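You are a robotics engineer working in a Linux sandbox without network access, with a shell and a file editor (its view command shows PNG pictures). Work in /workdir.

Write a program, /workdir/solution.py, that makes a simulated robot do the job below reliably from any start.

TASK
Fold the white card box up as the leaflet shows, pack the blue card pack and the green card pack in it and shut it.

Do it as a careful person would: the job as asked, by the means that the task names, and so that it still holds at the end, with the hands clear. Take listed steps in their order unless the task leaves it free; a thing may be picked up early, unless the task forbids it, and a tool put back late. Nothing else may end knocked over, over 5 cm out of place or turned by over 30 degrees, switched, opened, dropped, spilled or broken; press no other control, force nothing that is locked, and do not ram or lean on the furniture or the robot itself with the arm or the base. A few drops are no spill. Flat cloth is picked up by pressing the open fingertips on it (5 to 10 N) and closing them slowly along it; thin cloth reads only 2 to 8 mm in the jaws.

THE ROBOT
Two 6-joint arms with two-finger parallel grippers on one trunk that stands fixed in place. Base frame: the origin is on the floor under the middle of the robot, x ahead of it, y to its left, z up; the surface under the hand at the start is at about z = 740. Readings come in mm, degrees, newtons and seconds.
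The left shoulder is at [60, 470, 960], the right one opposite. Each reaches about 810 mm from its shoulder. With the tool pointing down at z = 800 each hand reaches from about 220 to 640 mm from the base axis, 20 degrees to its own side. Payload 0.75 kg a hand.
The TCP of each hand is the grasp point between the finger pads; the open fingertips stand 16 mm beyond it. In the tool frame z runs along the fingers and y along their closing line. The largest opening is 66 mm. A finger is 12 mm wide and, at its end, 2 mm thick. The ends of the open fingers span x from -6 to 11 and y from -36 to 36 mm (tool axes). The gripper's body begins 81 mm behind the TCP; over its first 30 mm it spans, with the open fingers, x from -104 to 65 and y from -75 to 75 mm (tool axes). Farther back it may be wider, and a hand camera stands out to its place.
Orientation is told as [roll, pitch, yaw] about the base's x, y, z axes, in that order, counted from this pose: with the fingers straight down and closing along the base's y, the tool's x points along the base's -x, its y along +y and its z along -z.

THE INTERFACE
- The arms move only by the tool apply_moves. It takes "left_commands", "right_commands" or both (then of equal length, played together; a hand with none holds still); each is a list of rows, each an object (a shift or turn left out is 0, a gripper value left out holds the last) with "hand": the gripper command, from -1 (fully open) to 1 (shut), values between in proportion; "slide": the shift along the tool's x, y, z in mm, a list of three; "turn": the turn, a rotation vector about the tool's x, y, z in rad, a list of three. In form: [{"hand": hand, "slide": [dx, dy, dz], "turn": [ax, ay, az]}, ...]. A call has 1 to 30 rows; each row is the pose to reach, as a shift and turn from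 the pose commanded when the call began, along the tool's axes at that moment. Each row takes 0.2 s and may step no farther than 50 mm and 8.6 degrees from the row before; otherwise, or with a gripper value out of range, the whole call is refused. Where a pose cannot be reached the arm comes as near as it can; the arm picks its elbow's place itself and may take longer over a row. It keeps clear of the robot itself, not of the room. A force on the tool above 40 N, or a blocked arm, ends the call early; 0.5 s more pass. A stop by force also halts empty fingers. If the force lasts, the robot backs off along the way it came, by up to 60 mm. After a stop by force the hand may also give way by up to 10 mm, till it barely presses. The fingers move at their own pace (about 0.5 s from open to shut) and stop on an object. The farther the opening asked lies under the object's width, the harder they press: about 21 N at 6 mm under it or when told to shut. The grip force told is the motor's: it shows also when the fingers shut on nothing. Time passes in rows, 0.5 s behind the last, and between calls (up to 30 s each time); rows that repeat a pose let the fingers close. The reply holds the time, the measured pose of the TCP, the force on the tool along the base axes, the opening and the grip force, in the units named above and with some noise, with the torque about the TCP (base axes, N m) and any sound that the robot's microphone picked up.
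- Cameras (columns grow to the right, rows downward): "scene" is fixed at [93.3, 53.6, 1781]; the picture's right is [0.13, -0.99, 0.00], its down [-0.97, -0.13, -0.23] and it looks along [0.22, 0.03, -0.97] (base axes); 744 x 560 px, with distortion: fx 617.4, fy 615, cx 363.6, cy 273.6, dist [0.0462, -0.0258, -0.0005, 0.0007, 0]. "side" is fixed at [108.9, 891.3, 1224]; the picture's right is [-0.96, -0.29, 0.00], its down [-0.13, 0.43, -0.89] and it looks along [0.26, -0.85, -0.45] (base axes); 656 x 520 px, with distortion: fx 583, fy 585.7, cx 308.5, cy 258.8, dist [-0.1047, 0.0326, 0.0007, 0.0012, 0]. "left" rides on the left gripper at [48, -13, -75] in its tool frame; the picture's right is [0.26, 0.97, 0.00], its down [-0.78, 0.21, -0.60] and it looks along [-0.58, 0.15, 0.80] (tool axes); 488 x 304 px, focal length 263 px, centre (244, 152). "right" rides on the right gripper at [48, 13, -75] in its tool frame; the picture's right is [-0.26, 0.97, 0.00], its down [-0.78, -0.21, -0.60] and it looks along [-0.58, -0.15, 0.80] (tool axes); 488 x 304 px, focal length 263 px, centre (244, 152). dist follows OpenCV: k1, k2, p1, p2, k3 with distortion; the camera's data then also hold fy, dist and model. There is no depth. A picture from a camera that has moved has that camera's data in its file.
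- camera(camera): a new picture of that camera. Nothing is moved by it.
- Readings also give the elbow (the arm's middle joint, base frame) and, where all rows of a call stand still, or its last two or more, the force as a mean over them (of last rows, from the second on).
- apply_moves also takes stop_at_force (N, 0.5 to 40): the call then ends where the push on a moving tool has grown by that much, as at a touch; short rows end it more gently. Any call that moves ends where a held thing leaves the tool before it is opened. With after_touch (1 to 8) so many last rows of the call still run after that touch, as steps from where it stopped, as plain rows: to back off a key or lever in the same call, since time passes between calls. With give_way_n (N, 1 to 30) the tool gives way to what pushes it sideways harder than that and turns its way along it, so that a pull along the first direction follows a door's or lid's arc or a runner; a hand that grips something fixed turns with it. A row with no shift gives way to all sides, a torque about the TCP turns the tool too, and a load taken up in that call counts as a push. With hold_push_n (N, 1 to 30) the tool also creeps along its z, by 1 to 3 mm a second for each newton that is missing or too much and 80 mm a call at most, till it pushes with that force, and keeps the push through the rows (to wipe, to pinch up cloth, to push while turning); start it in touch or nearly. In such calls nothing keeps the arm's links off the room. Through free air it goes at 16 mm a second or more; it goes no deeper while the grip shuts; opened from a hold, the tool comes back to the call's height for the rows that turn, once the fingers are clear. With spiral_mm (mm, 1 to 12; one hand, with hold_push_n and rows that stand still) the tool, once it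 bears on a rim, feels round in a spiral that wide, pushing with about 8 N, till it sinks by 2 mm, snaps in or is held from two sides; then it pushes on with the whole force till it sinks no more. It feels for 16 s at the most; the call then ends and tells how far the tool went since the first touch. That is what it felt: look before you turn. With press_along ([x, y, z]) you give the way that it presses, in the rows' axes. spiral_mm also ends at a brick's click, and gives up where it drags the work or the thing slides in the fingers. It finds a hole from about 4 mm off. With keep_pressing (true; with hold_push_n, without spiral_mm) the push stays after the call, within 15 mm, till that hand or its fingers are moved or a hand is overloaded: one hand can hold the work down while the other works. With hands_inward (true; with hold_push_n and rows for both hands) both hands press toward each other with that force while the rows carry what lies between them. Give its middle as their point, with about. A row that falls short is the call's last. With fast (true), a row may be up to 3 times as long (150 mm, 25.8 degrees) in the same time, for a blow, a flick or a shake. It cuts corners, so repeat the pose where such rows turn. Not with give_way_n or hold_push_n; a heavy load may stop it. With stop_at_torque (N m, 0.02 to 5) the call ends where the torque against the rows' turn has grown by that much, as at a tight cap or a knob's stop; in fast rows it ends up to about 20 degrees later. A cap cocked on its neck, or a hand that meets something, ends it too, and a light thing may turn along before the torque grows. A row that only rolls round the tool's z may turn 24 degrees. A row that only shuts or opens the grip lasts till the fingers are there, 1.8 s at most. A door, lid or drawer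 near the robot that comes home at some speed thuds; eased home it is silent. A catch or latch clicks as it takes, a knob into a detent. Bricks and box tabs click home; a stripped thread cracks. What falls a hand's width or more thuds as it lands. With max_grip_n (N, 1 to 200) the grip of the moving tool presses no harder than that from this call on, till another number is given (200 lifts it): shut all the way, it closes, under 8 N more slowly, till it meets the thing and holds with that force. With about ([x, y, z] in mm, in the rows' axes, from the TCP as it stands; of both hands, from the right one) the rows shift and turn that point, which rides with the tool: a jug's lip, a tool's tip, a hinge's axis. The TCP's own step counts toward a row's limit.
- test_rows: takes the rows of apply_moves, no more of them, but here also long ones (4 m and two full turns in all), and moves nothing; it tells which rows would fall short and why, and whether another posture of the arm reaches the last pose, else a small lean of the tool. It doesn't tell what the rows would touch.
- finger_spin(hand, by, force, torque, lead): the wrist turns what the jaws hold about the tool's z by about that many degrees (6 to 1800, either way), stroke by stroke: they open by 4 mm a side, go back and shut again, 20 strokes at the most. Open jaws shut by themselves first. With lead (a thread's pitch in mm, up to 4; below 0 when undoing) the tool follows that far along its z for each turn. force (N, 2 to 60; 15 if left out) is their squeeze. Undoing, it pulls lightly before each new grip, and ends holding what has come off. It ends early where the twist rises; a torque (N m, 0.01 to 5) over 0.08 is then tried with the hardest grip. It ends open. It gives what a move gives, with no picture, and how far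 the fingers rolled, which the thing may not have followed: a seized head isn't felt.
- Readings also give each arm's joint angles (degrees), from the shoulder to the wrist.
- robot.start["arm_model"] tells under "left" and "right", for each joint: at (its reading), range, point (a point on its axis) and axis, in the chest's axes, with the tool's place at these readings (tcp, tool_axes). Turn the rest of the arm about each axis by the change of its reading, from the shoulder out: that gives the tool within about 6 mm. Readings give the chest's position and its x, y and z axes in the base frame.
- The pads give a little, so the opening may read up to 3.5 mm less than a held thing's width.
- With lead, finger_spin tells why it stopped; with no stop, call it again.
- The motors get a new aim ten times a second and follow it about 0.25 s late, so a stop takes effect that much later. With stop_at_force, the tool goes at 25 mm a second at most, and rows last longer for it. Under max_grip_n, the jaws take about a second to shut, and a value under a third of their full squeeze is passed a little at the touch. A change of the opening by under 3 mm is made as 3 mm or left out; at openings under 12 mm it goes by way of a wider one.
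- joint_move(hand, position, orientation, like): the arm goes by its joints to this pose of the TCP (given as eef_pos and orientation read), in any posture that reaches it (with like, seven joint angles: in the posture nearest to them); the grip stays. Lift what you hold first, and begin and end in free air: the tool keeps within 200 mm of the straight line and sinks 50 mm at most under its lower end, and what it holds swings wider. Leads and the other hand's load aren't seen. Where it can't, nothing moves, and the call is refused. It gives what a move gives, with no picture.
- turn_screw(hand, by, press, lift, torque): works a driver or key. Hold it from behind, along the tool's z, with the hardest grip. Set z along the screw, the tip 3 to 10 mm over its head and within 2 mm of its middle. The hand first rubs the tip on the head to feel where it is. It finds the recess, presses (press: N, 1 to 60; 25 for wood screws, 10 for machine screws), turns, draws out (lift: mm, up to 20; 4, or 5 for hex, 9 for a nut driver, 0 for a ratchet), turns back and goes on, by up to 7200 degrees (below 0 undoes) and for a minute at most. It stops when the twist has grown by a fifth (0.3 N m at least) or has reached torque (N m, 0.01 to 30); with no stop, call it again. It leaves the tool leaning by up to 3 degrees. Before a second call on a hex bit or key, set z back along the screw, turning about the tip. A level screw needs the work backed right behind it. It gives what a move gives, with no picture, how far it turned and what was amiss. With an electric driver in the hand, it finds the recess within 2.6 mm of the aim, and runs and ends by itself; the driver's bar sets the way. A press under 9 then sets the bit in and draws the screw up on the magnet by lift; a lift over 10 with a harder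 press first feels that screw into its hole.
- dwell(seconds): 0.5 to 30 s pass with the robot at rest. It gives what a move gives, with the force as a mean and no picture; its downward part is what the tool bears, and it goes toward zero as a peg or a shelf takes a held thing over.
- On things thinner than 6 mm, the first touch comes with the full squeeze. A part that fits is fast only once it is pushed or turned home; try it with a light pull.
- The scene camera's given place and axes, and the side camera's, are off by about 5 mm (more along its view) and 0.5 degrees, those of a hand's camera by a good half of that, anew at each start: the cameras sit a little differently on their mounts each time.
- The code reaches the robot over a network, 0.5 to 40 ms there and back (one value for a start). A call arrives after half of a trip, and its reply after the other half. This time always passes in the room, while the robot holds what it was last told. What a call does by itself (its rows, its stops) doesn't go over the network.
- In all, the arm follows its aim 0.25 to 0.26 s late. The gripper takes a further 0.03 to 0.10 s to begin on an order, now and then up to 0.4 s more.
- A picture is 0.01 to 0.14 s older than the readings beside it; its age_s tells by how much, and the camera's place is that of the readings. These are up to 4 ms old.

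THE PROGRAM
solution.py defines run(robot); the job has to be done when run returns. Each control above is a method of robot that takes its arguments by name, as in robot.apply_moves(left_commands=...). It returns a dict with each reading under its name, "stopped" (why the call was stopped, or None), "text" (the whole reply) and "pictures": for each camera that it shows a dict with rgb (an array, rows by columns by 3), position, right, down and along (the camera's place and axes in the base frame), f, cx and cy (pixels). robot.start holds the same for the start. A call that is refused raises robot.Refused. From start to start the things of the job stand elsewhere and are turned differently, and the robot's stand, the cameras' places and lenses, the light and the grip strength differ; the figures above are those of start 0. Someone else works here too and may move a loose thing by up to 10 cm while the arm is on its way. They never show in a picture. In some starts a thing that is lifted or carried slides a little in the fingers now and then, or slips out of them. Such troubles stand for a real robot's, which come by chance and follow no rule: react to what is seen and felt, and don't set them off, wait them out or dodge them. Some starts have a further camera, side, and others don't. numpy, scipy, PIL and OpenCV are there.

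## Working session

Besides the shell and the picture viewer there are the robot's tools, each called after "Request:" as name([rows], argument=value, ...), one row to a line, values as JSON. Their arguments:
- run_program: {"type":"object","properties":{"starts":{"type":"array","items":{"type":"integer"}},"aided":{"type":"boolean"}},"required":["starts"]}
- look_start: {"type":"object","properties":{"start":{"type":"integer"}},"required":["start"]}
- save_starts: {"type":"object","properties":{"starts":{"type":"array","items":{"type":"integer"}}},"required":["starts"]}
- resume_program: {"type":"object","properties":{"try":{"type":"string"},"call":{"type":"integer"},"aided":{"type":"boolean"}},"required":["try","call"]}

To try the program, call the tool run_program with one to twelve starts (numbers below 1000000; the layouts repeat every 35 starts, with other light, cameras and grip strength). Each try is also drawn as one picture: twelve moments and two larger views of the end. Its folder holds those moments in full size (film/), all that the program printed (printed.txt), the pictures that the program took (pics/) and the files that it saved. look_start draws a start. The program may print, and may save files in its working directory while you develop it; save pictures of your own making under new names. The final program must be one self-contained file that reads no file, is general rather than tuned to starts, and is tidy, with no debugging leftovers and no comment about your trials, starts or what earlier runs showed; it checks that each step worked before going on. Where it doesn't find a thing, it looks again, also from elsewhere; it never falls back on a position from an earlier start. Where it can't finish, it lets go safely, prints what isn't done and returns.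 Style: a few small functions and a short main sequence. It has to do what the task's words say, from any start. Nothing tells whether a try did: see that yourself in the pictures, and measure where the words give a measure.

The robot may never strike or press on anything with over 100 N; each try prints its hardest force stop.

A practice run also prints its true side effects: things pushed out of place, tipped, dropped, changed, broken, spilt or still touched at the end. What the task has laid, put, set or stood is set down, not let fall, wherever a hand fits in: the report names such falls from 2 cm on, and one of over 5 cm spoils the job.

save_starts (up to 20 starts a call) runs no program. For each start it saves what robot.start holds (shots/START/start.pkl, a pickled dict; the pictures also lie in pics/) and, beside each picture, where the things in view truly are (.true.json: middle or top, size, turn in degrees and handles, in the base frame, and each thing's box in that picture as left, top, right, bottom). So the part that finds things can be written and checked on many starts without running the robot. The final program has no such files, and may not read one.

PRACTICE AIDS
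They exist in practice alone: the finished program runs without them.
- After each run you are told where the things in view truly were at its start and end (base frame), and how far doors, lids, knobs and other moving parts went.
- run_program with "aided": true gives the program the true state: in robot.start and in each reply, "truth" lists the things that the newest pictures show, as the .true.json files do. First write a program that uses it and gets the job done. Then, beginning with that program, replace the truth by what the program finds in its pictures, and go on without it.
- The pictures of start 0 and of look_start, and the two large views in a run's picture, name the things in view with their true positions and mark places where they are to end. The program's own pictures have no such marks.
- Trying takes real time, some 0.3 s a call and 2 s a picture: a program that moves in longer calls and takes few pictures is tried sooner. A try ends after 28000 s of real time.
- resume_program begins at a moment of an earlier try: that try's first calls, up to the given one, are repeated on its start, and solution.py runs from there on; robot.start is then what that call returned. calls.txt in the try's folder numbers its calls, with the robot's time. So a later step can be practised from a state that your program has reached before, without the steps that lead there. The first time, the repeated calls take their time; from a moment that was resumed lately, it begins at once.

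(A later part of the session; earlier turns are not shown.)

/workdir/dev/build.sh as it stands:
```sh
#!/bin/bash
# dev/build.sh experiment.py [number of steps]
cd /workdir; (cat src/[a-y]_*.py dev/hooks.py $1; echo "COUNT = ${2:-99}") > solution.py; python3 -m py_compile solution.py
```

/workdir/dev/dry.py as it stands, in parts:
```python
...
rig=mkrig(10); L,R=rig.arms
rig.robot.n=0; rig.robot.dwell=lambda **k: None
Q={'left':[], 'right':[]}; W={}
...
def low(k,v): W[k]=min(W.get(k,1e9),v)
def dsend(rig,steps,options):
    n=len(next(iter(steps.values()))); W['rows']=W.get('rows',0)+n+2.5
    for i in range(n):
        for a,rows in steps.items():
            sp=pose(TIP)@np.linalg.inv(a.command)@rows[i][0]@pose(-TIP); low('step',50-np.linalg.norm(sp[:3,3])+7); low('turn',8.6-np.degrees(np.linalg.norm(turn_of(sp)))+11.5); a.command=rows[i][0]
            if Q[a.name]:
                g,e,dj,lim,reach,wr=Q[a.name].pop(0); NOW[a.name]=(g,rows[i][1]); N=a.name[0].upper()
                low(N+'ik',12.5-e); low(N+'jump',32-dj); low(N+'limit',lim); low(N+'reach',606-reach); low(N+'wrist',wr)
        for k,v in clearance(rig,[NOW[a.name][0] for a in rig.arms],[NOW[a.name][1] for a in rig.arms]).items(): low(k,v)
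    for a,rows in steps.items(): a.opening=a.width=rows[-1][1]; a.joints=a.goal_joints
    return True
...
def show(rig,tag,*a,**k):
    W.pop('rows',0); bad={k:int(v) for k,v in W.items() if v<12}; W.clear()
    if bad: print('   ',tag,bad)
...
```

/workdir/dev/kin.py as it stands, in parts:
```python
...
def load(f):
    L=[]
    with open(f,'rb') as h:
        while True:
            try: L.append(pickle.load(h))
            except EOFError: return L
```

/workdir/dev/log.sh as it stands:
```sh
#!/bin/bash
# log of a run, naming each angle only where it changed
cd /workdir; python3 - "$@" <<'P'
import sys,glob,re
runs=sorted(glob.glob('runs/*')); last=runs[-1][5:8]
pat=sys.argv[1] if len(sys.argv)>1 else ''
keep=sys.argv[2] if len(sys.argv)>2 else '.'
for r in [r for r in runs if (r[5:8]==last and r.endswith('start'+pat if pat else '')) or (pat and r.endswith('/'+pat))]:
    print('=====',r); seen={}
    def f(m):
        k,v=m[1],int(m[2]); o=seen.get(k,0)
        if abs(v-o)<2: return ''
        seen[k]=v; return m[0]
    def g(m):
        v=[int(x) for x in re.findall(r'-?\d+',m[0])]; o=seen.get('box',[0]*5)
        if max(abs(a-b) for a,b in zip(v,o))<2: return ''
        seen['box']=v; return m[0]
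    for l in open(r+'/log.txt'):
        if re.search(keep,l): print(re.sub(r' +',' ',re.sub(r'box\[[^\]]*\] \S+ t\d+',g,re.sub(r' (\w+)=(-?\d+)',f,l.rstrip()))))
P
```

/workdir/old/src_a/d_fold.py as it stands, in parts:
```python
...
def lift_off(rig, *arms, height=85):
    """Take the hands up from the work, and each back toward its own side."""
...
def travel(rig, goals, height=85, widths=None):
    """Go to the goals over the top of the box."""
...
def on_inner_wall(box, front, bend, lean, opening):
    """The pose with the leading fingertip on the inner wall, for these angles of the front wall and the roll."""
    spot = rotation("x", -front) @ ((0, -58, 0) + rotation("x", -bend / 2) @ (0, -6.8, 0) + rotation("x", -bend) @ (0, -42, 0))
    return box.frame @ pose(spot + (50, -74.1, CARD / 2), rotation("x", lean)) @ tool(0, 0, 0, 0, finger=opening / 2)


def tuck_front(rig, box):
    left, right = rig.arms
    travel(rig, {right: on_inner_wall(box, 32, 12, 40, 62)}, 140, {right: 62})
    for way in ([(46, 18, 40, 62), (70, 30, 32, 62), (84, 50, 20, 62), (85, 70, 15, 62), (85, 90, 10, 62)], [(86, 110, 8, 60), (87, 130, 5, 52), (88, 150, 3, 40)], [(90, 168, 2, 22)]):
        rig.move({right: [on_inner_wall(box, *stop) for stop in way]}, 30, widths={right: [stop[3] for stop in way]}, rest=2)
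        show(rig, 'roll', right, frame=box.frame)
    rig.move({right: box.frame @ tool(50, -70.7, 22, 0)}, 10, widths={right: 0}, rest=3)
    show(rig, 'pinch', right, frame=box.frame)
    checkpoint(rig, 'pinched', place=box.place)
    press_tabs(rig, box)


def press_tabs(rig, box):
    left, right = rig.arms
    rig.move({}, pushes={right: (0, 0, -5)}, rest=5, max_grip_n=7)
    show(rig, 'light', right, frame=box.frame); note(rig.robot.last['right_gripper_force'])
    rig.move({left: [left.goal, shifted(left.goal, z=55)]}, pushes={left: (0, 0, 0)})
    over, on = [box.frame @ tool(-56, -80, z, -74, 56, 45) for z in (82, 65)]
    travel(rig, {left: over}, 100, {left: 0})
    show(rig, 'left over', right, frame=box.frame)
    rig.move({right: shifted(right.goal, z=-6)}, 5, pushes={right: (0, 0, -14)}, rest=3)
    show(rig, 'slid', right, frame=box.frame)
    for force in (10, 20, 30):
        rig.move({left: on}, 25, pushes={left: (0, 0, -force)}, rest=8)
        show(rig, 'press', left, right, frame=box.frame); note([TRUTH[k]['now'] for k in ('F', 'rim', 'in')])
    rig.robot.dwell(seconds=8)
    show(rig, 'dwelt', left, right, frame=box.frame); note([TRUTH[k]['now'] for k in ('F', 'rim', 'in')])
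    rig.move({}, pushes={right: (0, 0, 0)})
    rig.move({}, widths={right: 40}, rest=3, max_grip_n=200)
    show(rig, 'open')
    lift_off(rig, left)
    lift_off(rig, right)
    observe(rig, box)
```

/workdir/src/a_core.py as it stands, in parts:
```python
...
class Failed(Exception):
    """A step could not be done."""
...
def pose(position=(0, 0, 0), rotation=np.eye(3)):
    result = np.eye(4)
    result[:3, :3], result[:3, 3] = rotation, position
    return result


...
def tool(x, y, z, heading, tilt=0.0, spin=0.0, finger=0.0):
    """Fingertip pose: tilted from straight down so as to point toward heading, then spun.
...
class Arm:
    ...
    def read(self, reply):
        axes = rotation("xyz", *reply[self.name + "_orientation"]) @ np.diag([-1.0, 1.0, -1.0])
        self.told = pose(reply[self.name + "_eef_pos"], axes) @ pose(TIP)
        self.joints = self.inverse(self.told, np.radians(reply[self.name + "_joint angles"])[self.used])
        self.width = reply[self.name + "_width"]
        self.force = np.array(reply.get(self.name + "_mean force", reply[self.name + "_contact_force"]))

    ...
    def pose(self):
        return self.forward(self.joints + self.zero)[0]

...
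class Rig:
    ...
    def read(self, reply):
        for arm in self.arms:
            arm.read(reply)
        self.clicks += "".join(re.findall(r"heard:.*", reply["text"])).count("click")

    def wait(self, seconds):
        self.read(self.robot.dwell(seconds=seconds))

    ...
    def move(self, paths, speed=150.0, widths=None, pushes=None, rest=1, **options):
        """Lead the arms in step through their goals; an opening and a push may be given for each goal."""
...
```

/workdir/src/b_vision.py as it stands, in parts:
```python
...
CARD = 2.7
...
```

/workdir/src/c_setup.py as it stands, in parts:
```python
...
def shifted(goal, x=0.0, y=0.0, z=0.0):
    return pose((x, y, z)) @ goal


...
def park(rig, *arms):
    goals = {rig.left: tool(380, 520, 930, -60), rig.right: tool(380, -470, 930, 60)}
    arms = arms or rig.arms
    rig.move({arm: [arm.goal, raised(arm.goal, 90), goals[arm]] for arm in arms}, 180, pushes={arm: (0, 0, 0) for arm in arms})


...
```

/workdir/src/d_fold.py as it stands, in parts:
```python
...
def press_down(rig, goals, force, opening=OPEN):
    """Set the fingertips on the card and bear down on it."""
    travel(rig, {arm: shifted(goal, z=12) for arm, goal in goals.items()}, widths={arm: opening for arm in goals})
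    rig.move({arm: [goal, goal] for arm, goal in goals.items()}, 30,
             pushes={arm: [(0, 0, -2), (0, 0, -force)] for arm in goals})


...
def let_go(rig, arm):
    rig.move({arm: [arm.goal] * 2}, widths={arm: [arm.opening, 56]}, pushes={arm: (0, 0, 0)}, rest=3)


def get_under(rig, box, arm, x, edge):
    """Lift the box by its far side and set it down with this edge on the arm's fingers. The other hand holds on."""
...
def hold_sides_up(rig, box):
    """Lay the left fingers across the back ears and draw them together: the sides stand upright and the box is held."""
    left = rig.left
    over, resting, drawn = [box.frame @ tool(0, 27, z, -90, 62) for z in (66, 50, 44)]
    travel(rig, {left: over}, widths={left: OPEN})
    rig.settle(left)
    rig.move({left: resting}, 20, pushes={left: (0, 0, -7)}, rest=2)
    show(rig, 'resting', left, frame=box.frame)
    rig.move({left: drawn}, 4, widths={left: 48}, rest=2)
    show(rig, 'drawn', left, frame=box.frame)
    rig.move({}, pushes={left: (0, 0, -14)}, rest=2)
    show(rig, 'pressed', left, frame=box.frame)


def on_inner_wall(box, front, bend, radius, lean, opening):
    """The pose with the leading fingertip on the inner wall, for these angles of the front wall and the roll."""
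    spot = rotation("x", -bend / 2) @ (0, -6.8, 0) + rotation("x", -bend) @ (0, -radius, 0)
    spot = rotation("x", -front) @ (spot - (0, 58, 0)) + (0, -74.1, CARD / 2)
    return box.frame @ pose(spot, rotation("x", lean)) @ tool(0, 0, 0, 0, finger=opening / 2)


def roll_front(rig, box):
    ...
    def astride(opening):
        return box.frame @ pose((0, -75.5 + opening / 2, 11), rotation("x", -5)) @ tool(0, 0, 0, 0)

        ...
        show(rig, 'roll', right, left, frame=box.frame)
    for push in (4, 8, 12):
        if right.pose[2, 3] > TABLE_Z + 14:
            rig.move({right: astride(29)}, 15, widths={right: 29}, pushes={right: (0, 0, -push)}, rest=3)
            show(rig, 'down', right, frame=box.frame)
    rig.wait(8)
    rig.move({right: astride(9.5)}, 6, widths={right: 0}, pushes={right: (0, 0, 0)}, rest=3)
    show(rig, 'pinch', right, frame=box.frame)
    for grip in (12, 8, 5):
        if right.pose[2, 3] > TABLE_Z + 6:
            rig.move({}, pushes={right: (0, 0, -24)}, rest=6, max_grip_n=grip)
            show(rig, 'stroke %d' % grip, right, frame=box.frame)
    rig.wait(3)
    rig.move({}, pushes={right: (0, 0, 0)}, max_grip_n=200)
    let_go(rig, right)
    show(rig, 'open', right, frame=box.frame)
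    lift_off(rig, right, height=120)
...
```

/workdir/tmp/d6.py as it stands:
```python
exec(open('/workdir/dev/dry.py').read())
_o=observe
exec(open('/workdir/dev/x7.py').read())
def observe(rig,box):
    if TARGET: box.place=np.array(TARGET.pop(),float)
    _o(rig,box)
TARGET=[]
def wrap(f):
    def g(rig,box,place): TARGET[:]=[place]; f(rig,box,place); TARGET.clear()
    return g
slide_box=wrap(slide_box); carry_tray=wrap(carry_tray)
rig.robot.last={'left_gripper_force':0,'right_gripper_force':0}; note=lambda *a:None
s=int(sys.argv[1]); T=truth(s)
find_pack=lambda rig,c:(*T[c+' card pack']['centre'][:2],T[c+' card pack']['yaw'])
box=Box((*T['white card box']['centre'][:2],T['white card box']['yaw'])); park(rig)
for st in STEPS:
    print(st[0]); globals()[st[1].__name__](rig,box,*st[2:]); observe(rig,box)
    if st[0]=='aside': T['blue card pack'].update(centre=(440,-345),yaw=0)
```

```bash
cd /workdir && for f in $(grep -l click runs/0[0-3]*/log.txt); do echo $f; grep -B7 -A3 -m1 click $f | sed -E 's/box\[[^]]*\] \S+ //; s/ e[FN]B=\S+//g; s/ +/ /g' | cut -c1-190; done | head -70
```

```text
runs/026_start10/log.txt
16.1
197 left over R[ 51. -70.8 23.4] e[2.4 0.1 1.4] F[-4 -5 8] w8 | t0 SF=89 SN=92 eFF=90 F=90 rim=60 in=120
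198 slid R[ 49.5 -72.3 9.9] e[ 0.8 -1.4 -6.1] F[2 2 9] w9 | t0 SF=89 SN=92 eFF=90 F=90 rim=60 in=119
199 press L[-55.5 -78.6 64.9] e[ 0.5 1.4 -0.1] F[-3 4 16] w0 R[ 49.4 -73.2 8.8] e[ 0.8 -2.3 -7.2] F[2 2 8] w9 | t2 SF=89 SN=92 eFF=90 F=90 rim=68 in=112 B=-2
[90.1, 67.8, 112.2]
200 press L[-55.4 -78.9 64.5] e[ 0.6 1.1 -0.5] F[-2 4 24] w0 R[ 49.4 -73.4 8.4] e[ 0.8 -2.5 -7.6] F[2 2 7] w9 | t1 SF=89 SN=92 eFF=90 F=90 rim=70 in=110 B=-1
[89.9, 70.5, 109.6]
 !! call 201 ['heard: click, click']
201 press L[-55.4 -78.1 63. ] e[ 0.6 1.9 -2. ] F[ 0 -1 33] w0 R[ 49.6 -73.3 7.1] e[ 0.9 -2.3 -8.9] F[4 3 5] w9 | t0 SF=89 SN=91 eFF=90 F=90 rim=80 in=101
[90.4, 79.8, 100.6]
202 dwelt L[-55.4 -78.1 63. ] e[ 0.6 1.9 -2. ] F[ 0 -1 33] w0 R[ 49.6 -73.3 7.1] e[ 0.9 -2.3 -8.9] F[4 3 5] w9 | t0 SF=89 SN=91 eFF=90 F=90 rim=80 in=101
runs/035_start0/log.txt
190 roll R[ 52.5 -57.3 39.3] e[ 2.5 10.1 14.6] F[-2 0 11] w41 | t0 SF=91 SN=92 eFF=89 eNF=90 F=86 rim=10 in=123
191 roll R[ 49.5 -58.5 28.3] e[-0.5 11.1 9.7] F[-2 1 7] w22 | t0 SF=91 SN=92 eFF=90 eNF=90 F=90 rim=14 in=139
192 pinch R[ 48.5 -61.5 27.7] e[-1.5 9.2 5.7] F[-2 1 2] w17 | t0 SF=91 SN=92 eFF=90 eNF=90 F=90 rim=27 in=134
196 slid R[ 49. -65.7 21.8] e[-1. 5. 5.8] F[-3 -3 22] w8 | t0 SF=92 SN=92 eFF=90 eNF=90 F=90 rim=60 in=120
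197 press L[-56.2 -78.4 63.3] e[-0.2 1.6 -1.7] F[-3 6 14] w0 R[ 49.4 -66.3 21.1] e[-0.6 4.4 5.1] F[-3 -2 21] w8 | t1 SF=92 SN=92 eFF=90 eNF=90 F=90 rim=61 in=118 B=-1
198 press L[-55.8 -78.2 62.8] e[ 0.2 1.8 -2.2] F[-2 5 22] w0 R[ 49.8 -66.5 20.1] e[-0.2 4.2 4.1] F[-1 -1 20] w8 | t1 SF=92 SN=92 eFF=90 eNF=90 F=90 rim=69 in=111 B=-1
199 press L[-55.5 -77.8 62.3] e[ 0.5 2.2 -2.7] F[-2 4 34] w0 R[ 50. -66.4 19.7] e[-0. 4.3 3.7] F[ 0 0 19] w8 | t0 SF=92 SN=91 eFF=90 eNF=90 F=90 rim=71 in=109
 !! call 200 ['heard: click, click']
207 observe | t0 F=90 rim=81 in=99
CHECKPOINT roll call 208 t 517.1
214 under L[ 2.8 236.8 12.7] e[ 2.8 -3.2 2.7] F[-2 0 1] w50 | t2 SF=90 SN=91 eFF=90 F=90 rim=80 in=100 B=14 lid=12 flap=3
```

```bash
cd /workdir && cat > tmp/tab.py <<'P'
import pickle,sys,numpy as np
def recs(f):
    with open(f,'rb') as h:
        while True:
            try: yield pickle.load(h)
            except EOFError: return
for a in sys.argv[1:]:
    run,n0,n1=a.split(':'); print(run)
    for r in recs('runs/%s/trace.pkl'%run):
        t=r['truth']
        if int(n0)<=r['n']<=int(n1) and all(k in t for k in ('F','rim','in')):
            F,R,I=[t[k]['now'] for k in ('F','rim','in')]
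            A=np.radians(np.cumsum([F,R,I])); Ls=np.array([58,6.8,58.4])
            print('  ',r['n'],F,R,I,'tab y %.2f z %.2f'%(-74.1-Ls@np.cos(A),1.35+Ls@np.sin(A)),'w',r['right']['width'])
P
python3 tmp/tab.py 026_start10:196:212 035_start0:196:216 041_start0:197:215 043_start0:197:205 036_start0:198:205 037_start0:197:200; grep -n "wall top turns" -r runs/0{26,27,28,29,30,31,32,33,35}*/printed.txt | head
```

```text
026_start10
   196 90.4 59.5 120.0 tab y -67.71 z 4.36 w 8.4
   197 90.4 59.7 119.8 tab y -67.70 z 4.34 w 8.4
   198 90.4 60.3 119.2 tab y -67.66 z 4.28 w 8.9
   199 90.1 67.8 112.2 tab y -67.80 z 3.51 w 8.9
   200 89.9 70.5 109.6 tab y -67.80 z 3.23 w 8.9
   201 90.4 79.8 100.6 tab y -67.81 z 2.11 w 8.9
   203 90.2 79.8 100.6 tab y -67.81 z 2.13 w 8.9
   204 90.4 79.6 99.6 tab y -66.59 z 2.13 w 40.0
   205 89.6 79.7 99.5 tab y -66.60 z 2.22 w 40.0
   206 89.6 79.7 99.5 tab y -66.60 z 2.22 w 40.0
035_start0
   196 90.4 59.9 119.6 tab y -67.69 z 4.32 w 8.4
   197 90.4 61.2 118.4 tab y -67.71 z 4.18 w 8.4
   198 90.0 68.8 111.2 tab y -67.76 z 3.41 w 8.4
   199 89.9 70.9 109.2 tab y -67.78 z 3.19 w 8.4
   201 89.8 81.5 98.9 tab y -67.78 z 1.98 w 8.7
   202 89.7 80.5 98.9 tab y -66.79 z 2.11 w 39.5
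   203 89.6 80.6 98.6 tab y -66.58 z 2.12 w 39.5
   204 89.6 80.6 98.6 tab y -66.58 z 2.12 w 39.5
   205 89.6 80.6 98.6 tab y -66.58 z 2.12 w 39.5
   209 89.6 80.6 98.6 tab y -66.58 z 2.12 w 39.5
   210 89.8 80.3 100.1 tab y -67.81 z 2.12 w 8.7
   211 89.7 80.3 100.1 tab y -67.81 z 2.13 w 8.7
   212 89.7 80.2 100.1 tab y -67.71 z 2.14 w 8.7
   213 89.7 80.2 100.1 tab y -67.71 z 2.14 w 8.7
   214 90.4 80.2 100.1 tab y -67.70 z 2.06 w 8.7
   215 89.6 78.8 100.3 tab y -66.52 z 2.33 w 39.8
   216 89.6 78.8 100.3 tab y -66.52 z 2.33 w 50.4
041_start0
   197 89.0 97.1 62.6 tab y -47.14 z 4.21 w 28.6
   199 90.2 70.3 109.8 tab y -67.79 z 3.22 w 9.0
   200 89.6 69.9 105.7 tab y -63.25 z 3.53 w 13.4
   201 89.6 70.0 105.5 tab y -63.14 z 3.53 w 55.7
   202 89.6 70.1 105.3 tab y -63.04 z 3.53 w 55.7
   203 89.6 70.2 105.0 tab y -62.83 z 3.54 w 55.7
   208 89.6 70.3 104.8 tab y -62.72 z 3.54 w 59.6
   209 89.6 70.4 104.6 tab y -62.62 z 3.53 w 2.0
   210 89.5 70.6 104.2 tab y -62.41 z 3.55 w 2.0
   211 89.5 70.7 103.9 tab y -62.21 z 3.56 w 2.0
   213 89.5 70.8 103.6 tab y -62.00 z 3.57 w 2.0
   214 89.5 71.0 103.2 tab y -61.79 z 3.57 w 2.0
   215 89.5 71.2 102.8 tab y -61.58 z 3.57 w 2.2
043_start0
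   197 88.6 81.1 80.1 tab y -48.66 z 5.74 w 28.3
   199 90.0 69.1 110.9 tab y -67.75 z 3.38 w 9.0
   200 90.0 69.3 110.7 tab y -67.74 z 3.35 w 9.0
   201 90.0 69.5 110.5 tab y -67.73 z 3.33 w 9.2
   202 90.0 69.6 110.4 tab y -67.73 z 3.32 w 9.8
   204 90.0 69.3 110.8 tab y -67.84 z 3.35 w 9.0
   205 88.0 64.6 90.4 tab y -43.57 z 10.41 w 56.3
036_start0
   198 89.0 95.2 66.2 tab y -48.74 z 3.83 w 19.3
   199 89.0 94.8 66.7 tab y -48.83 z 3.84 w 19.3
   200 89.0 94.3 67.3 tab y -48.93 z 3.87 w 19.3
   201 89.0 93.7 68.2 tab y -49.21 z 3.84 w 19.0
   202 89.0 93.1 69.0 tab y -49.40 z 3.84 w 19.0
   203 89.0 92.7 69.6 tab y -49.59 z 3.82 w 18.8
   204 89.0 92.2 70.2 tab y -49.69 z 3.85 w 18.8
   205 89.0 91.9 70.7 tab y -49.88 z 3.82 w 18.8
037_start0
   197 89.9 96.7 62.9 tab y -46.99 z 3.87 w 20.4
   199 89.0 94.8 66.5 tab y -48.64 z 3.91 w 17.9
   200 89.0 94.6 66.8 tab y -48.74 z 3.90 w 17.4
```

```bash
cd /workdir && python3 - <<'P'
s=open('src/d_fold.py').read()
s=s.replace("+ (0, -74.1, CARD / 2)","+ (50, -74.1, CARD / 2)").replace("pose((0, -75.5 + opening / 2, 11)","pose((50, -75.5 + opening / 2, 11)")
s=s.replace('''widths={left: 48}, rest=2)
    show(rig, 'drawn', left, frame=box.frame)
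''','''widths={left: 46}, rest=2)
    show(rig, 'drawn', left, frame=box.frame)
    rig.move({left: shifted(drawn, z=4)}, widths={left: 52}, rest=2)
''')
i=s.index("    for grip in (12, 8, 5):")
s=s[:i]+'''    press_tabs(rig, box)


def press_tabs(rig, box):
    """While the right hand keeps the double wall shut, press on its top until the tabs click into their slots."""
    left, right = rig.arms
    clicks = rig.clicks
    rig.move({}, pushes={right: (0, 0, -6)}, max_grip_n=10)
    rig.move({left: [left.goal, shifted(left.goal, z=55)]}, pushes={left: (0, 0, 0)})
    over, on = [box.frame @ tool(-56, -80, z, -74, 56, 45) for z in (82, 65)]
    travel(rig, {left: over}, 100, {left: 0})
    for force in (12, 20, 26, 30):
        if rig.clicks < clicks + 2:
            rig.move({left: on}, 25, pushes={left: (0, 0, -force)}, rest=12)
            show(rig, 'press %d' % force, left, right, frame=box.frame)
    rig.move({}, pushes={left: (0, 0, -10)})
    let_go(rig, right)
    lift_off(rig, right, height=110)
    park(rig, right)
    park(rig, left)
    show(rig, 'clicked')
    if rig.clicks == clicks: raise Failed('no click')
    press_down(rig, {right: box.frame @ tool(0, -56, 61, 90, 55)}, 22)
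    rig.wait(6)
    show(rig, 'seated', right, frame=box.frame)
'''
s=s.replace("pushes={arm: (0, 0, 0)}, rest=3)\n\n\ndef get_under","pushes={arm: (0, 0, 0)}, rest=3, max_grip_n=200)\n\n\ndef get_under")
open('src/d_fold.py','w').write(s)
P
grep -c "max_grip_n=200" src/d_fold.py; sed -i 's/rig.robot.dwell=lambda \*\*k: None/rig.wait=lambda s: None/' dev/dry.py; sed -i "s/^def dsend(rig,steps,options):/def dsend(rig,steps,options):\n    rig.clicks+=0.3/" dev/dry.py; python3 tmp/d6.py 10 | sed -n '/^front$/,/^back$/p' | grep -v table; dev/build.sh dev/x7.py
```

```text
1
front
roll
    press 12 {'hands': 11}
    clicked {'hands': 1}
back
```

```bash
cd /workdir && python3 - <<'P'
s=open('src/d_fold.py').read()
s=s.replace('''    rig.move({}, pushes={left: (0, 0, -10)})
    let_go(rig, right)
    lift_off(rig, right, height=110)
    park(rig, right)
    park(rig, left)
''','''    park(rig, left)
    let_go(rig, right)
''')
open('src/d_fold.py','w').write(s)
P
python3 tmp/d6.py 10 | sed -n '/^front$/,/^back$/p' | grep -v table; dev/build.sh dev/x7.py
```

```text
front
roll
    press 12 {'hands': 11}
    seated {'Rjump': 9}
back
```

Request:
resume_program(try="041_start0", call=188, aided=true)

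```text
start 0: the program ran to its end; ended at 985 s after 206 calls; force stops 0; side effects: shop cards was dropped, not set down; blue card pack was let fall 7 cm into its place; picture: runs/044_start0/film.png
truly, at the start (base frame, mm): white card box middle [316.0, 9.0, 741.0], turned -10.0 degrees; blue card pack middle [341.0, -277.0, 748.0], turned 79.0 degrees; white card box inside top [316.0, 11.0, 743.0], turned -10.0 degrees; green card pack middle [415.0, 431.0, 748.0], turned -54.0 degrees; white card box wall top middle [293.0, -125.0, 741.0], turned to -0.0 degrees (shut 90.0, open 0.0); white card box front wall middle [298.0, -93.0, 741.0], turned to -0.0 degrees (shut 90.0, open 0.0); white card box inner wall middle [288.0, -156.0, 741.0], turned to -0.0 degrees (shut 90.0, open 0.0); white card box right front ear middle [413.0, -109.0, 741.0], turned to -0.0 degrees (shut 90.0, open 0.0); white card box lid middle [349.0, 208.0, 741.0], turned to -0.0 degrees (shut 90.0, open 0.0); white card box right side middle [430.0, -10.0, 741.0], turned to -0.0 degrees (shut 90.0, open 0.0); white card box back wall middle [333.0, 111.0, 741.0], turned to -0.0 degrees (shut 90.0, open 0.0); white card box left front ear middle [185.0, -70.0, 741.0], turned to -0.0 degrees (shut 90.0, open 0.0); white card box right lid wing middle [452.0, 194.0, 741.0], turned to 0.0 degrees (shut 90.0, open 0.0); white card box lid flap middle [365.0, 300.0, 741.0], turned to 0.0 degrees (shut 90.0, open 0.0); white card box left lid wing middle [247.0, 228.0, 741.0], turned to 0.0 degrees (shut 90.0, open 0.0); white card box right back ear middle [446.0, 89.0, 741.0], turned to 0.0 degrees (shut 90.0, open 0.0)
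truly, at the end (base frame, mm): white card box middle [376.0, 11.0, 742.0], turned 0.0 degrees; blue card pack middle [409.0, -335.0, 748.0], turned 20.0 degrees; white card box inside top [376.0, 12.0, 743.0], turned 0.0 degrees; green card pack middle [352.0, -12.0, 752.0], turned -90.0 degrees; white card box lid flap middle [375.0, 287.0, 782.0], turned to 66.2 degrees (shut 90.0, open 0.0); corner carton middle [660.0, -455.0, 762.0], turned -94.0 degrees; wax tin middle [660.0, -350.0, 767.0], turned -79.0 degrees; white card box left lid wing middle [293.0, 212.0, 772.0], turned to 88.0 degrees (shut 90.0, open 0.0); white card box right lid wing middle [459.0, 212.0, 772.0], turned to 86.5 degrees (shut 90.0, open 0.0); white card box lid middle [376.0, 211.0, 750.0], turned to 7.7 degrees (shut 90.0, open 0.0); staple carton middle [660.0, -240.0, 762.0], turned -103.0 degrees; chalk tub middle [740.0, 530.0, 777.0], turned -96.0 degrees; paste tub middle [760.0, -450.0, 777.0], turned -82.0 degrees; white card box wall top middle [377.0, -60.0, 800.0], turned to 89.3 degrees (shut 90.0, open 0.0); white card box front wall middle [377.0, -64.0, 771.0], turned to 89.5 degrees (shut 90.0, open 0.0); leaflet middle [614.0, 183.0, 873.0], turned -92.0 degrees
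truly, parts that move: white card box wall top turns from 90 (shut) to 0 (open) degrees: -0 at the start, -0 to 97.3 on the way, 89.3 at the end; white card box front wall turns from 90 (shut) to 0 (open) degrees: -0 at the start, -0 to 90.4 on the way, 89.5 at the end; white card box inner wall turns from 90 (shut) to 0 (open) degrees: -0 at the start, -0 to 110.2 on the way, 90 at the end; white card box right front ear turns from 90 (shut) to 0 (open) degrees: -0 at the start, -0 to 90.1 on the way, 89.6 at the end; white card box lid turns from 90 (shut) to 0 (open) degrees: -0 at the start, -0.1 to 35.8 on the way, 7.7 at the end; white card box right side turns from 90 (shut) to 0 (open) degrees: -0 at the start, -0 to 90.8 on the way, 89.2 at the end; white card box back wall turns from 90 (shut) to 0 (open) degrees: -0 at the start, -1.7 to 14.4 on the way, 1.7 at the end; white card box left front ear turns from 90 (shut) to 0 (open) degrees: -0 at the start, -0 to 90 on the way, 89.6 at the end
```

```bash
cd /workdir && dev/log.sh | grep -v -E 'observe \| *$| pry |beside|pried|lifted' | sed -n '1,/CHECKPOINT back/p;/CHECKPOINT pack/,$p' | cut -c1-200
```

```text
===== runs/044_start0
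resumed /workdir/runs/041_start0/cp_463.1_369.7_378.5.pkl 0.30000000000001137
191 resting L[ 2.9 25.6 54.2] e[ 2.9 -1.4 4.2] F[-2 3 14] w64 | box[359 -2 741] 0 t0 SF=81 SN=87 eFF=81 eNF=89 eFB=86 eNB=94 F=51 rim=21
192 drawn L[ 0.7 25.5 48.5] e[ 0.7 -1.5 4.5] F[-4 4 15] w47 | SF=91 SN=92 eFF=88
194 pressed L[ 1.8 27.7 48.9] e[1.8 0.7 0.9] F[ 3 -2 11] w50 | SF=88 eFF=86 eFB=83 eNB=92
196 roll R[ 50.8 -58.3 66.1] e[ 0.8 -0.8 2.9] F[-4 -5 2] w62 L[ 1.8 28.2 48.8] e[1.8 1.2 0.8] F[ 2 -2 11] w50 | eFF=90 F=90 rim=65 in=11
197 roll R[ 50. -61.8 29.5] e[-0. 5. 5.6] F[-3 -3 5] w42 L[ 1.2 28.8 48.6] e[1.2 1.8 0.6] F[ 1 -1 11] w50 | SF=90 eFB=79 eNB=90 rim=97 in=39
198 down R[ 50.9 -64.2 10.3] e[ 0.9 -3.2 -0.7] F[-5 -7 6] w27 | rim=94 in=68
200 pinch R[ 50.9 -70.6 11.2] e[0.9 0.2 0.2] F[ 4 4 -1] w9 | rim=70 in=110
204 press 12 L[-53.2 -77.4 62.6] e[ 2.8 2.6 -2.4] F[-1 4 15] w0 R[ 49.4 -73.5 10.9] e[-0.6 -2.7 -0.1] F[ 0 0 -3] w10 | box[357 -3 742] 0 t0 eFB=74 eNB=88 rim=78 in=103
205 press 20 L[-52.9 -77.3 62.5] e[ 3.1 2.7 -2.5] F[-1 4 22] w0 R[ 49.6 -73.5 10.9] e[-0.4 -2.7 -0.1] F[ 1 0 -4] w10 | rim=80 in=100
 !! call 206 ['heard: click, click']
206 press 26 L[-52.5 -77.4 62.7] e[ 3.5 2.6 -2.3] F[-1 2 26] w0 R[ 49.7 -73.6 10.9] e[-0.3 -2.8 -0.1] F[ 1 0 -5] w10 | 
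208 clicked | 
211 seated R[ -1.3 -55.7 59.1] e[-1.3 0.3 -1.9] F[ 0 1 19] w66 | rim=91 in=88
CHECKPOINT roll call 215 t 546.2
217 side taken R[85.9 -8.3 33.4] e[-0.5 1.7 1.4] F[1 1 1] w2 | 
222 under L[ 20.5 303. 8.4] e[ 0.5 -2. -0.6] F[ 1 1 -1] w24 R[86.2 -9.9 33.2] e[-0.2 0.1 1.2] F[-1 -2 19] w2 | box[355 -7 743] 1 t1 B=4 lid=4
223 over L[ 22.1 251.7 134.2] e[ 2.1 -0.7 2.9] F[ 0 0 -3] w24 | B=12 lid=33 flap=4
224 over L[ 20.6 127.5 217.4] e[0.6 0.3 1.9] F[-2 2 0] w24 | lid=17 flap=1
225 over L[ 21.8 62.6 223.1] e[1.8 0.4 1.4] F[-2 2 0] w24 | 
226 let go L[-30. 170.9 260.5] e[0. 0.9 0.5] F[-2 1 0] w24 | 
229 laid L[-30.6 194.9 5.2] e[-0.6 0.9 -0.8] F[ 0 -1 7] w24 | box[355 -7 741] 1 t0
233 observe | lid=6
CHECKPOINT back call 234 t 602.7
CHECKPOINT pack call 358 t 871.0
360 side taken R[ 84.7 -13.8 26.9] e[-1.7 -3.8 -5.1] F[-2 -2 1] w2 | box[349 -9 741] 0 t0
365 under L[ 21.9 259.2 8.5] e[ 1.9 2.2 -0.5] F[-2 2 2] w24 R[ 85.2 -13.2 26.6] e[-1.2 -3.2 -5.4] F[-4 -3 17] w2 | box[350 -10 741] 1 t0 lid=11
369 over L[ 21.9 218.2 99.3] e[ 1.9 2.6 -1.1] F[ 0 1 -2] w24 | box[349 -9 745] 0 t3 B=7 lid=36
370 over L[ 22. 122. 165.3] e[ 2. 3.2 -2.9] F[ 0 1 -2] w24 | box[351 -1 789] 0 t39 B=5 lid=25
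371 over L[ 28.1 76.4 169.5] e[ 8.1 8.3 -4.5] F[-2 6 3] w24 | box[356 -8 806] -1 t51 B=10 lid=17
372 spun L[ 19.6 101.2 96.5] e[19.6 18. -2.2] F[ 0 12 8] w20 | box[362 -30 791] 5 t27 eFB=76 B=13 lid=33
373 lid L[-0.5 74.7 75.6] e[-0.5 0.7 -5.2] F[ 1 1 -2] w59 R[ -3.2 -78.1 22.1] e[-3.2 0.9 -5.9] F[-1 -2 -1] w66 | box[362 -9 807] 0 t45 B=7 lid=23
374 lid L[12.8 63.7 61.8] e[12.8 9.1 -1.9] F[-2 10 6] w59 R[ 7.2 -87.5 21.4] e[ 7.2 -8.5 -6.6] F[ 0 -9 -6] w66 | box[374 -19 812] -2 t49 B=13 lid=18
376 lid over L[12.3 63.6 61.5] e[12.3 8.9 -2.2] F[-1 10 6] w59 | 
CHECKPOINT lid over call 377 t 917.6
378 right up R[ 20. -73.5 136. ] e[ 0. -1.1 -0.1] F[-2 -1 2] w40 L[ 2.1 58.2 56.5] e[ 2.1 3.6 -7.2] F[0 2 0] w59 | box[377 -24 802] 0 t56 rim=89 in=90 B=2 lid=15
379 tuck R[ 21.3 -73.4 105.6] e[ 1.3 -1.4 -0.7] F[0 0 2] w40 L[ 2.1 58.2 56.5] e[ 2.1 3.6 -7.2] F[-2 1 1] w59 | 
380 tuck R[ 17.6 -62. 99.6] e[-2.4 2.5 0.5] F[-2 -2 1] w40 L[-0.9 55.9 56.4] e[-0.9 1.3 -7.3] F[0 1 1] w59 | 
381 tuck R[ 13.4 -49. 96.6] e[-6.6 5.9 1.7] F[-2 -2 1] w40 L[-3.1 54.6 56.6] e[-3.1 0. -7.2] F[-1 2 1] w59 | 
382 tuck R[ 14.3 -51.8 81.2] e[-5.7 7.5 2.2] F[1 0 1] w40 L[-3.1 54.5 56.6] e[-3.1 -0.1 -7.2] F[-1 2 1] w59 | 
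383 tuck R[ 13.9 -55.3 67.8] e[-6.1 7.4 2.7] F[0 1 2] w40 L[-3.2 54.5 56.6] e[-3.2 -0.1 -7.2] F[-1 2 1] w59 | 
385 released R[ 20.3 -79.1 119.4] e[ 0.3 -1.4 -0.7] F[ 1 0 -4] w40 | 
386 down R[ 22. -45.4 61.9] e[ 2. -1.4 -0.4] F[1 1 1] w40 | 
387 press R[ 18.1 -49.8 51. ] e[ -1.9 -5.8 -11.3] F[0 0 1] w40 | 
392 observe | box[376 11 742] 0 t0 lid=8
CHECKPOINT shut call 393 t 954.3
394 end | 
```

```bash
cd /workdir && dev/log.sh | sed -n '/CHECKPOINT near wing/,/CHECKPOINT pack/p' | cut -c1-260; grep -n -B1 -A2 "left the tool" runs/044_start0/calls.txt | cut -c1-300 | head; sed -n 1,3p runs/044_start0/calls.txt | cut -c1-200
```

```text
CHECKPOINT near wing call 296 t 757.9
298 side taken R[84. -7.9 31.8] e[-2.4 2.1 -0.2] F[1 0 1] w2 | lid=6
 near 299 {'Lleaf': 7}
 near 300 {'Lleaf': 7}
301 lifted R[71. -9.1 79.5] e[-1.8 0.9 1. ] F[ 3 2 -2] w2 | box[ 352 -186 768] -7 t15 wN=88
303 under L[ 21.5 304.2 11.6] e[ 1.5 -0.8 2.6] F[-2 1 2] w24 R[83.5 -9.3 31. ] e[-2.9 0.7 -1. ] F[-2 -1 17] w2 | box[ 354 -187 742] -7 t0 lid=10
306 held L[ 21.5 305.6 8.3] e[ 1.5 0.6 -0.7] F[-3 2 -1] w24 | lid=1 flap=27
307 flap L[ 20.4 295.1 22.3] e[ 0.4 -1.8 -1.7] F[ 5 0 -6] w24 | flap=46
308 flap L[ 20. 270.8 37.7] e[ 0. -5.3 1.7] F[ 1 2 -2] w24 | flap=88
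309 flap L[ 18.7 250.5 39.2] e[-1.3 -7.5 4.9] F[-2 3 3] w24 | flap=114
314 observe | box[ 353 -189 742] -7 t0
CHECKPOINT flap call 315 t 803.8
317 side taken R[85.3 -7.4 32.9] e[-1.1 2.6 0.9] F[0 0 3] w2 | lid=6
322 observe | box[353 -8 742] 0 t0 flap=67
329 at pack R[ 424.1 -437.9 4.1] e[-0.2 0.7 0.1] F[0 0 1] w66 | 
330 gripped R[ 424.1 -437.9 4.1] e[-0.2 0.7 0.1] F[1 0 1] w55 | 
12.0
 !! call 331 ['stopped in row 9 (right hand): the held thing left the tool; the commanded pose is now the measured one']
332 over spot R[389.6 -6.6 19.2] e[ 0.3 -0.1 -1.5] F[0 2 1] w0 | 
333 set R[388.1 -9.8 1.6] e[-1.2 -3.2 -5.1] F[-2 -2 6] w0 | 
336 put | box[356 -9 742] 0 t0
[('blue card pack', [409.0, -335.0, 748.0], 20.0, 0), ('green card pack', [415.0, 431.0, 748.0], -54.0, 0)]
339 observe | 
342 at pack L[418.5 426.3 4.4] e[-0.8 1.8 0.4] F[1 0 1] w66 | 
343 gripped L[417.9 425.6 3.5] e[-1.4 1.2 -0.5] F[0 0 2] w55 | 
12.7
347 over spot L[328.6 -8. 20.7] e[ 0.3 -0.5 -0. ] F[ 1 -2 -3] w55 | 
348 set L[328.2 -7.3 7.6] e[-0.1 0.2 0.9] F[1 0 0] w55 | 
351 put | box[352 -9 741] 0 t0 lid=8
[('blue card pack', [409.0, -335.0, 748.0], 20.0, 0), ('green card pack', [322.0, -7.0, 751.0], -89.0, 0)]
354 observe | 
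357 observe | 
CHECKPOINT pack call 358 t 871.0
1 3.3 s apply_moves
2 3.3 s camera
3 3.4 s camera
```

```bash
cd /workdir && python3 - <<'P'
import pickle,numpy as np
np.set_printoptions(suppress=True,precision=1,linewidth=200)
import cv2
def recs(f):
    with open(f,'rb') as h:
        while True:
            try: yield pickle.load(h)
            except EOFError: return
for r in recs('runs/044_start0/trace.pkl'):
    if r['n'] in (320,326,330,332,333,335,337,341,342,345,347,352,355,359,360):
        o=str(r['n'])+' '+''.join(m[0] for m in r['moved'])
        for a in ('left','right'):
            d=r[a]; e=(d['pose']-d['goal'])[:3,3]; rot=np.degrees(cv2.Rodrigues(d['pose'][:3,:3]@d['goal'][:3,:3].T)[0].ravel())
            o+=' | %s e%s r%s trim%s'%(d['goal'][:3,3].round(),e,rot,np.degrees(d['trim'])[:3])
        print(o)
P
sed -n '/^3[56][0-9] /p' runs/044_start0/calls.txt | head -20 | tr '\n' ';'
```

```text
320 lr | [380. 520. 930.] e[ 0.1 -0.8  0.9] r[-0.9 -0.2  0. ] trim[0. 0. 0.] | [ 380. -470.  930.] e[-1.4  1.9 -0.9] r[ 0.9 -0.1  0.2] trim[0. 0. 0.]
326 r | [380. 520. 930.] e[ 0.1 -0.8  0.9] r[-0.9 -0.2  0.1] trim[0. 0. 0.] | [ 424. -439.  768.] e[-1.4 -0.3 -1.5] r[-0.   0.3  0.1] trim[ 0.   0.  -0.1]
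330 r | [380. 520. 930.] e[ 0.1 -0.8  0.9] r[-0.9 -0.2  0.1] trim[0. 0. 0.] | [ 424. -439.  744.] e[-0.2  0.7  0.1] r[0.1 0.1 0.1] trim[ 0.  -0.2 -0.1]
332 lr | [380. 520. 930.] e[0.2 0.6 2.5] r[-0.1 -0.3  0.1] trim[0. 0. 0.] | [389.  -7. 761.] e[ 0.3 -0.1 -1.5] r[-0.4 -0.2  0.3] trim[0. 0. 0.]
332 r | [380. 520. 930.] e[0.2 0.6 2.5] r[-0.1 -0.3  0.1] trim[0. 0. 0.] | [389.  -7. 761.] e[ 0.3 -0.1 -1.5] r[-0.4 -0.2  0.3] trim[0. 0. 0.]
333 r | [380. 520. 930.] e[0.2 0.6 2.5] r[-0.1 -0.3  0.1] trim[0. 0. 0.] | [389.  -7. 747.] e[-1.2 -3.2 -5.1] r[-1.   0.1  0.3] trim[0. 0. 0.]
335 r | [380. 520. 930.] e[0.2 0.6 2.6] r[-0.1 -0.3  0.1] trim[0. 0. 0.] | [389.  -7. 825.] e[ 1.9 -2.5 -6.5] r[-0.9 -0.   0.1] trim[0. 0. 0.]
337 lr | [380. 520. 930.] e[0.3 0.6 2.6] r[-0.1 -0.3  0.1] trim[0. 0. 0.] | [ 380. -470.  930.] e[-0.1  0.4  2. ] r[ 0.3 -0.7  0.1] trim[0. 0. 0.]
341 l | [419. 424. 768.] e[-1.   1.   0.2] r[ 0.3  0.2 -0. ] trim[0. 0. 0.] | [ 380. -470.  930.] e[-0.3  0.4  2. ] r[ 0.2 -0.6  0.1] trim[0. 0. 0.]
342 l | [419. 424. 744.] e[-0.8  1.8  0.4] r[0.4 0.2 0.1] trim[0. 0. 0.] | [ 380. -470.  930.] e[-0.3  0.4  2. ] r[ 0.2 -0.6  0.1] trim[0. 0. 0.]
345 l | [328.  -8. 761.] e[-0.1  2.6 -8.1] r[ 0.6  0.1 -0.2] trim[-0.  -0.3 -0.1] | [ 380. -470.  930.] e[-0.3  0.4  2. ] r[ 0.2 -0.6  0.1] trim[0. 0. 0.]
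347 l | [328.  -8. 761.] e[ 0.3 -0.5 -0. ] r[-0.1  0.1 -0.1] trim[ 0.  -1.1 -0.2] | [ 380. -470.  930.] e[-0.3  0.4  2.1] r[ 0.2 -0.6  0.1] trim[0. 0. 0.]
352 lr | [380. 520. 930.] e[ 2.3 -4.   6.5] r[-0.5 -1.4  0.1] trim[ 0.  -1.1 -0.2] | [ 380. -470.  930.] e[-0.3  0.5  2.1] r[ 0.3 -0.7  0.1] trim[0. 0. 0.]
355 lr | [380. 520. 930.] e[ 2.1 -3.5  6.6] r[-0.5 -1.3  0. ] trim[ 0.  -1.1 -0.2] | [ 380. -470.  930.] e[-0.3  0.5  2.1] r[ 0.3 -0.7  0.1] trim[0. 0. 0.]
359 r | [380. 520. 930.] e[ 1.8 -3.6  6.5] r[-0.5 -1.3  0. ] trim[ 0.  -1.1 -0.2] | [443. -26. 772.] e[-2.7 -3.4 -5. ] r[-0.8  0.5  0.5] trim[0. 0. 0.]
360 r | [380. 520. 930.] e[ 1.8 -3.6  6.5] r[-0.5 -1.3  0. ] trim[ 0.  -1.1 -0.2] | [443. -26. 772.] e[-1.7 -3.8 -5.1] r[-0.9  0.6 -0.4] trim[0. 0. 0.]
350 864.2 s apply_moves;351 864.3 s camera;352 868.4 s apply_moves;353 868.5 s camera;354 868.5 s camera;355 869.9 s apply_moves;356 869.9 s camera;357 870.0 s camera;358 871.0 s dwell;359 875.6 s apply_moves;360 877.3 s apply_moves;361 880.9 s apply_moves;362 883.2 s apply_moves;363 883.3 s camera;364 884.8 s apply_moves;365 888.0 s apply_moves;366 890.5 s apply_moves;367 893.1 s apply_moves;368 894.4 s apply_moves;369 897.0 s apply_moves;
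```

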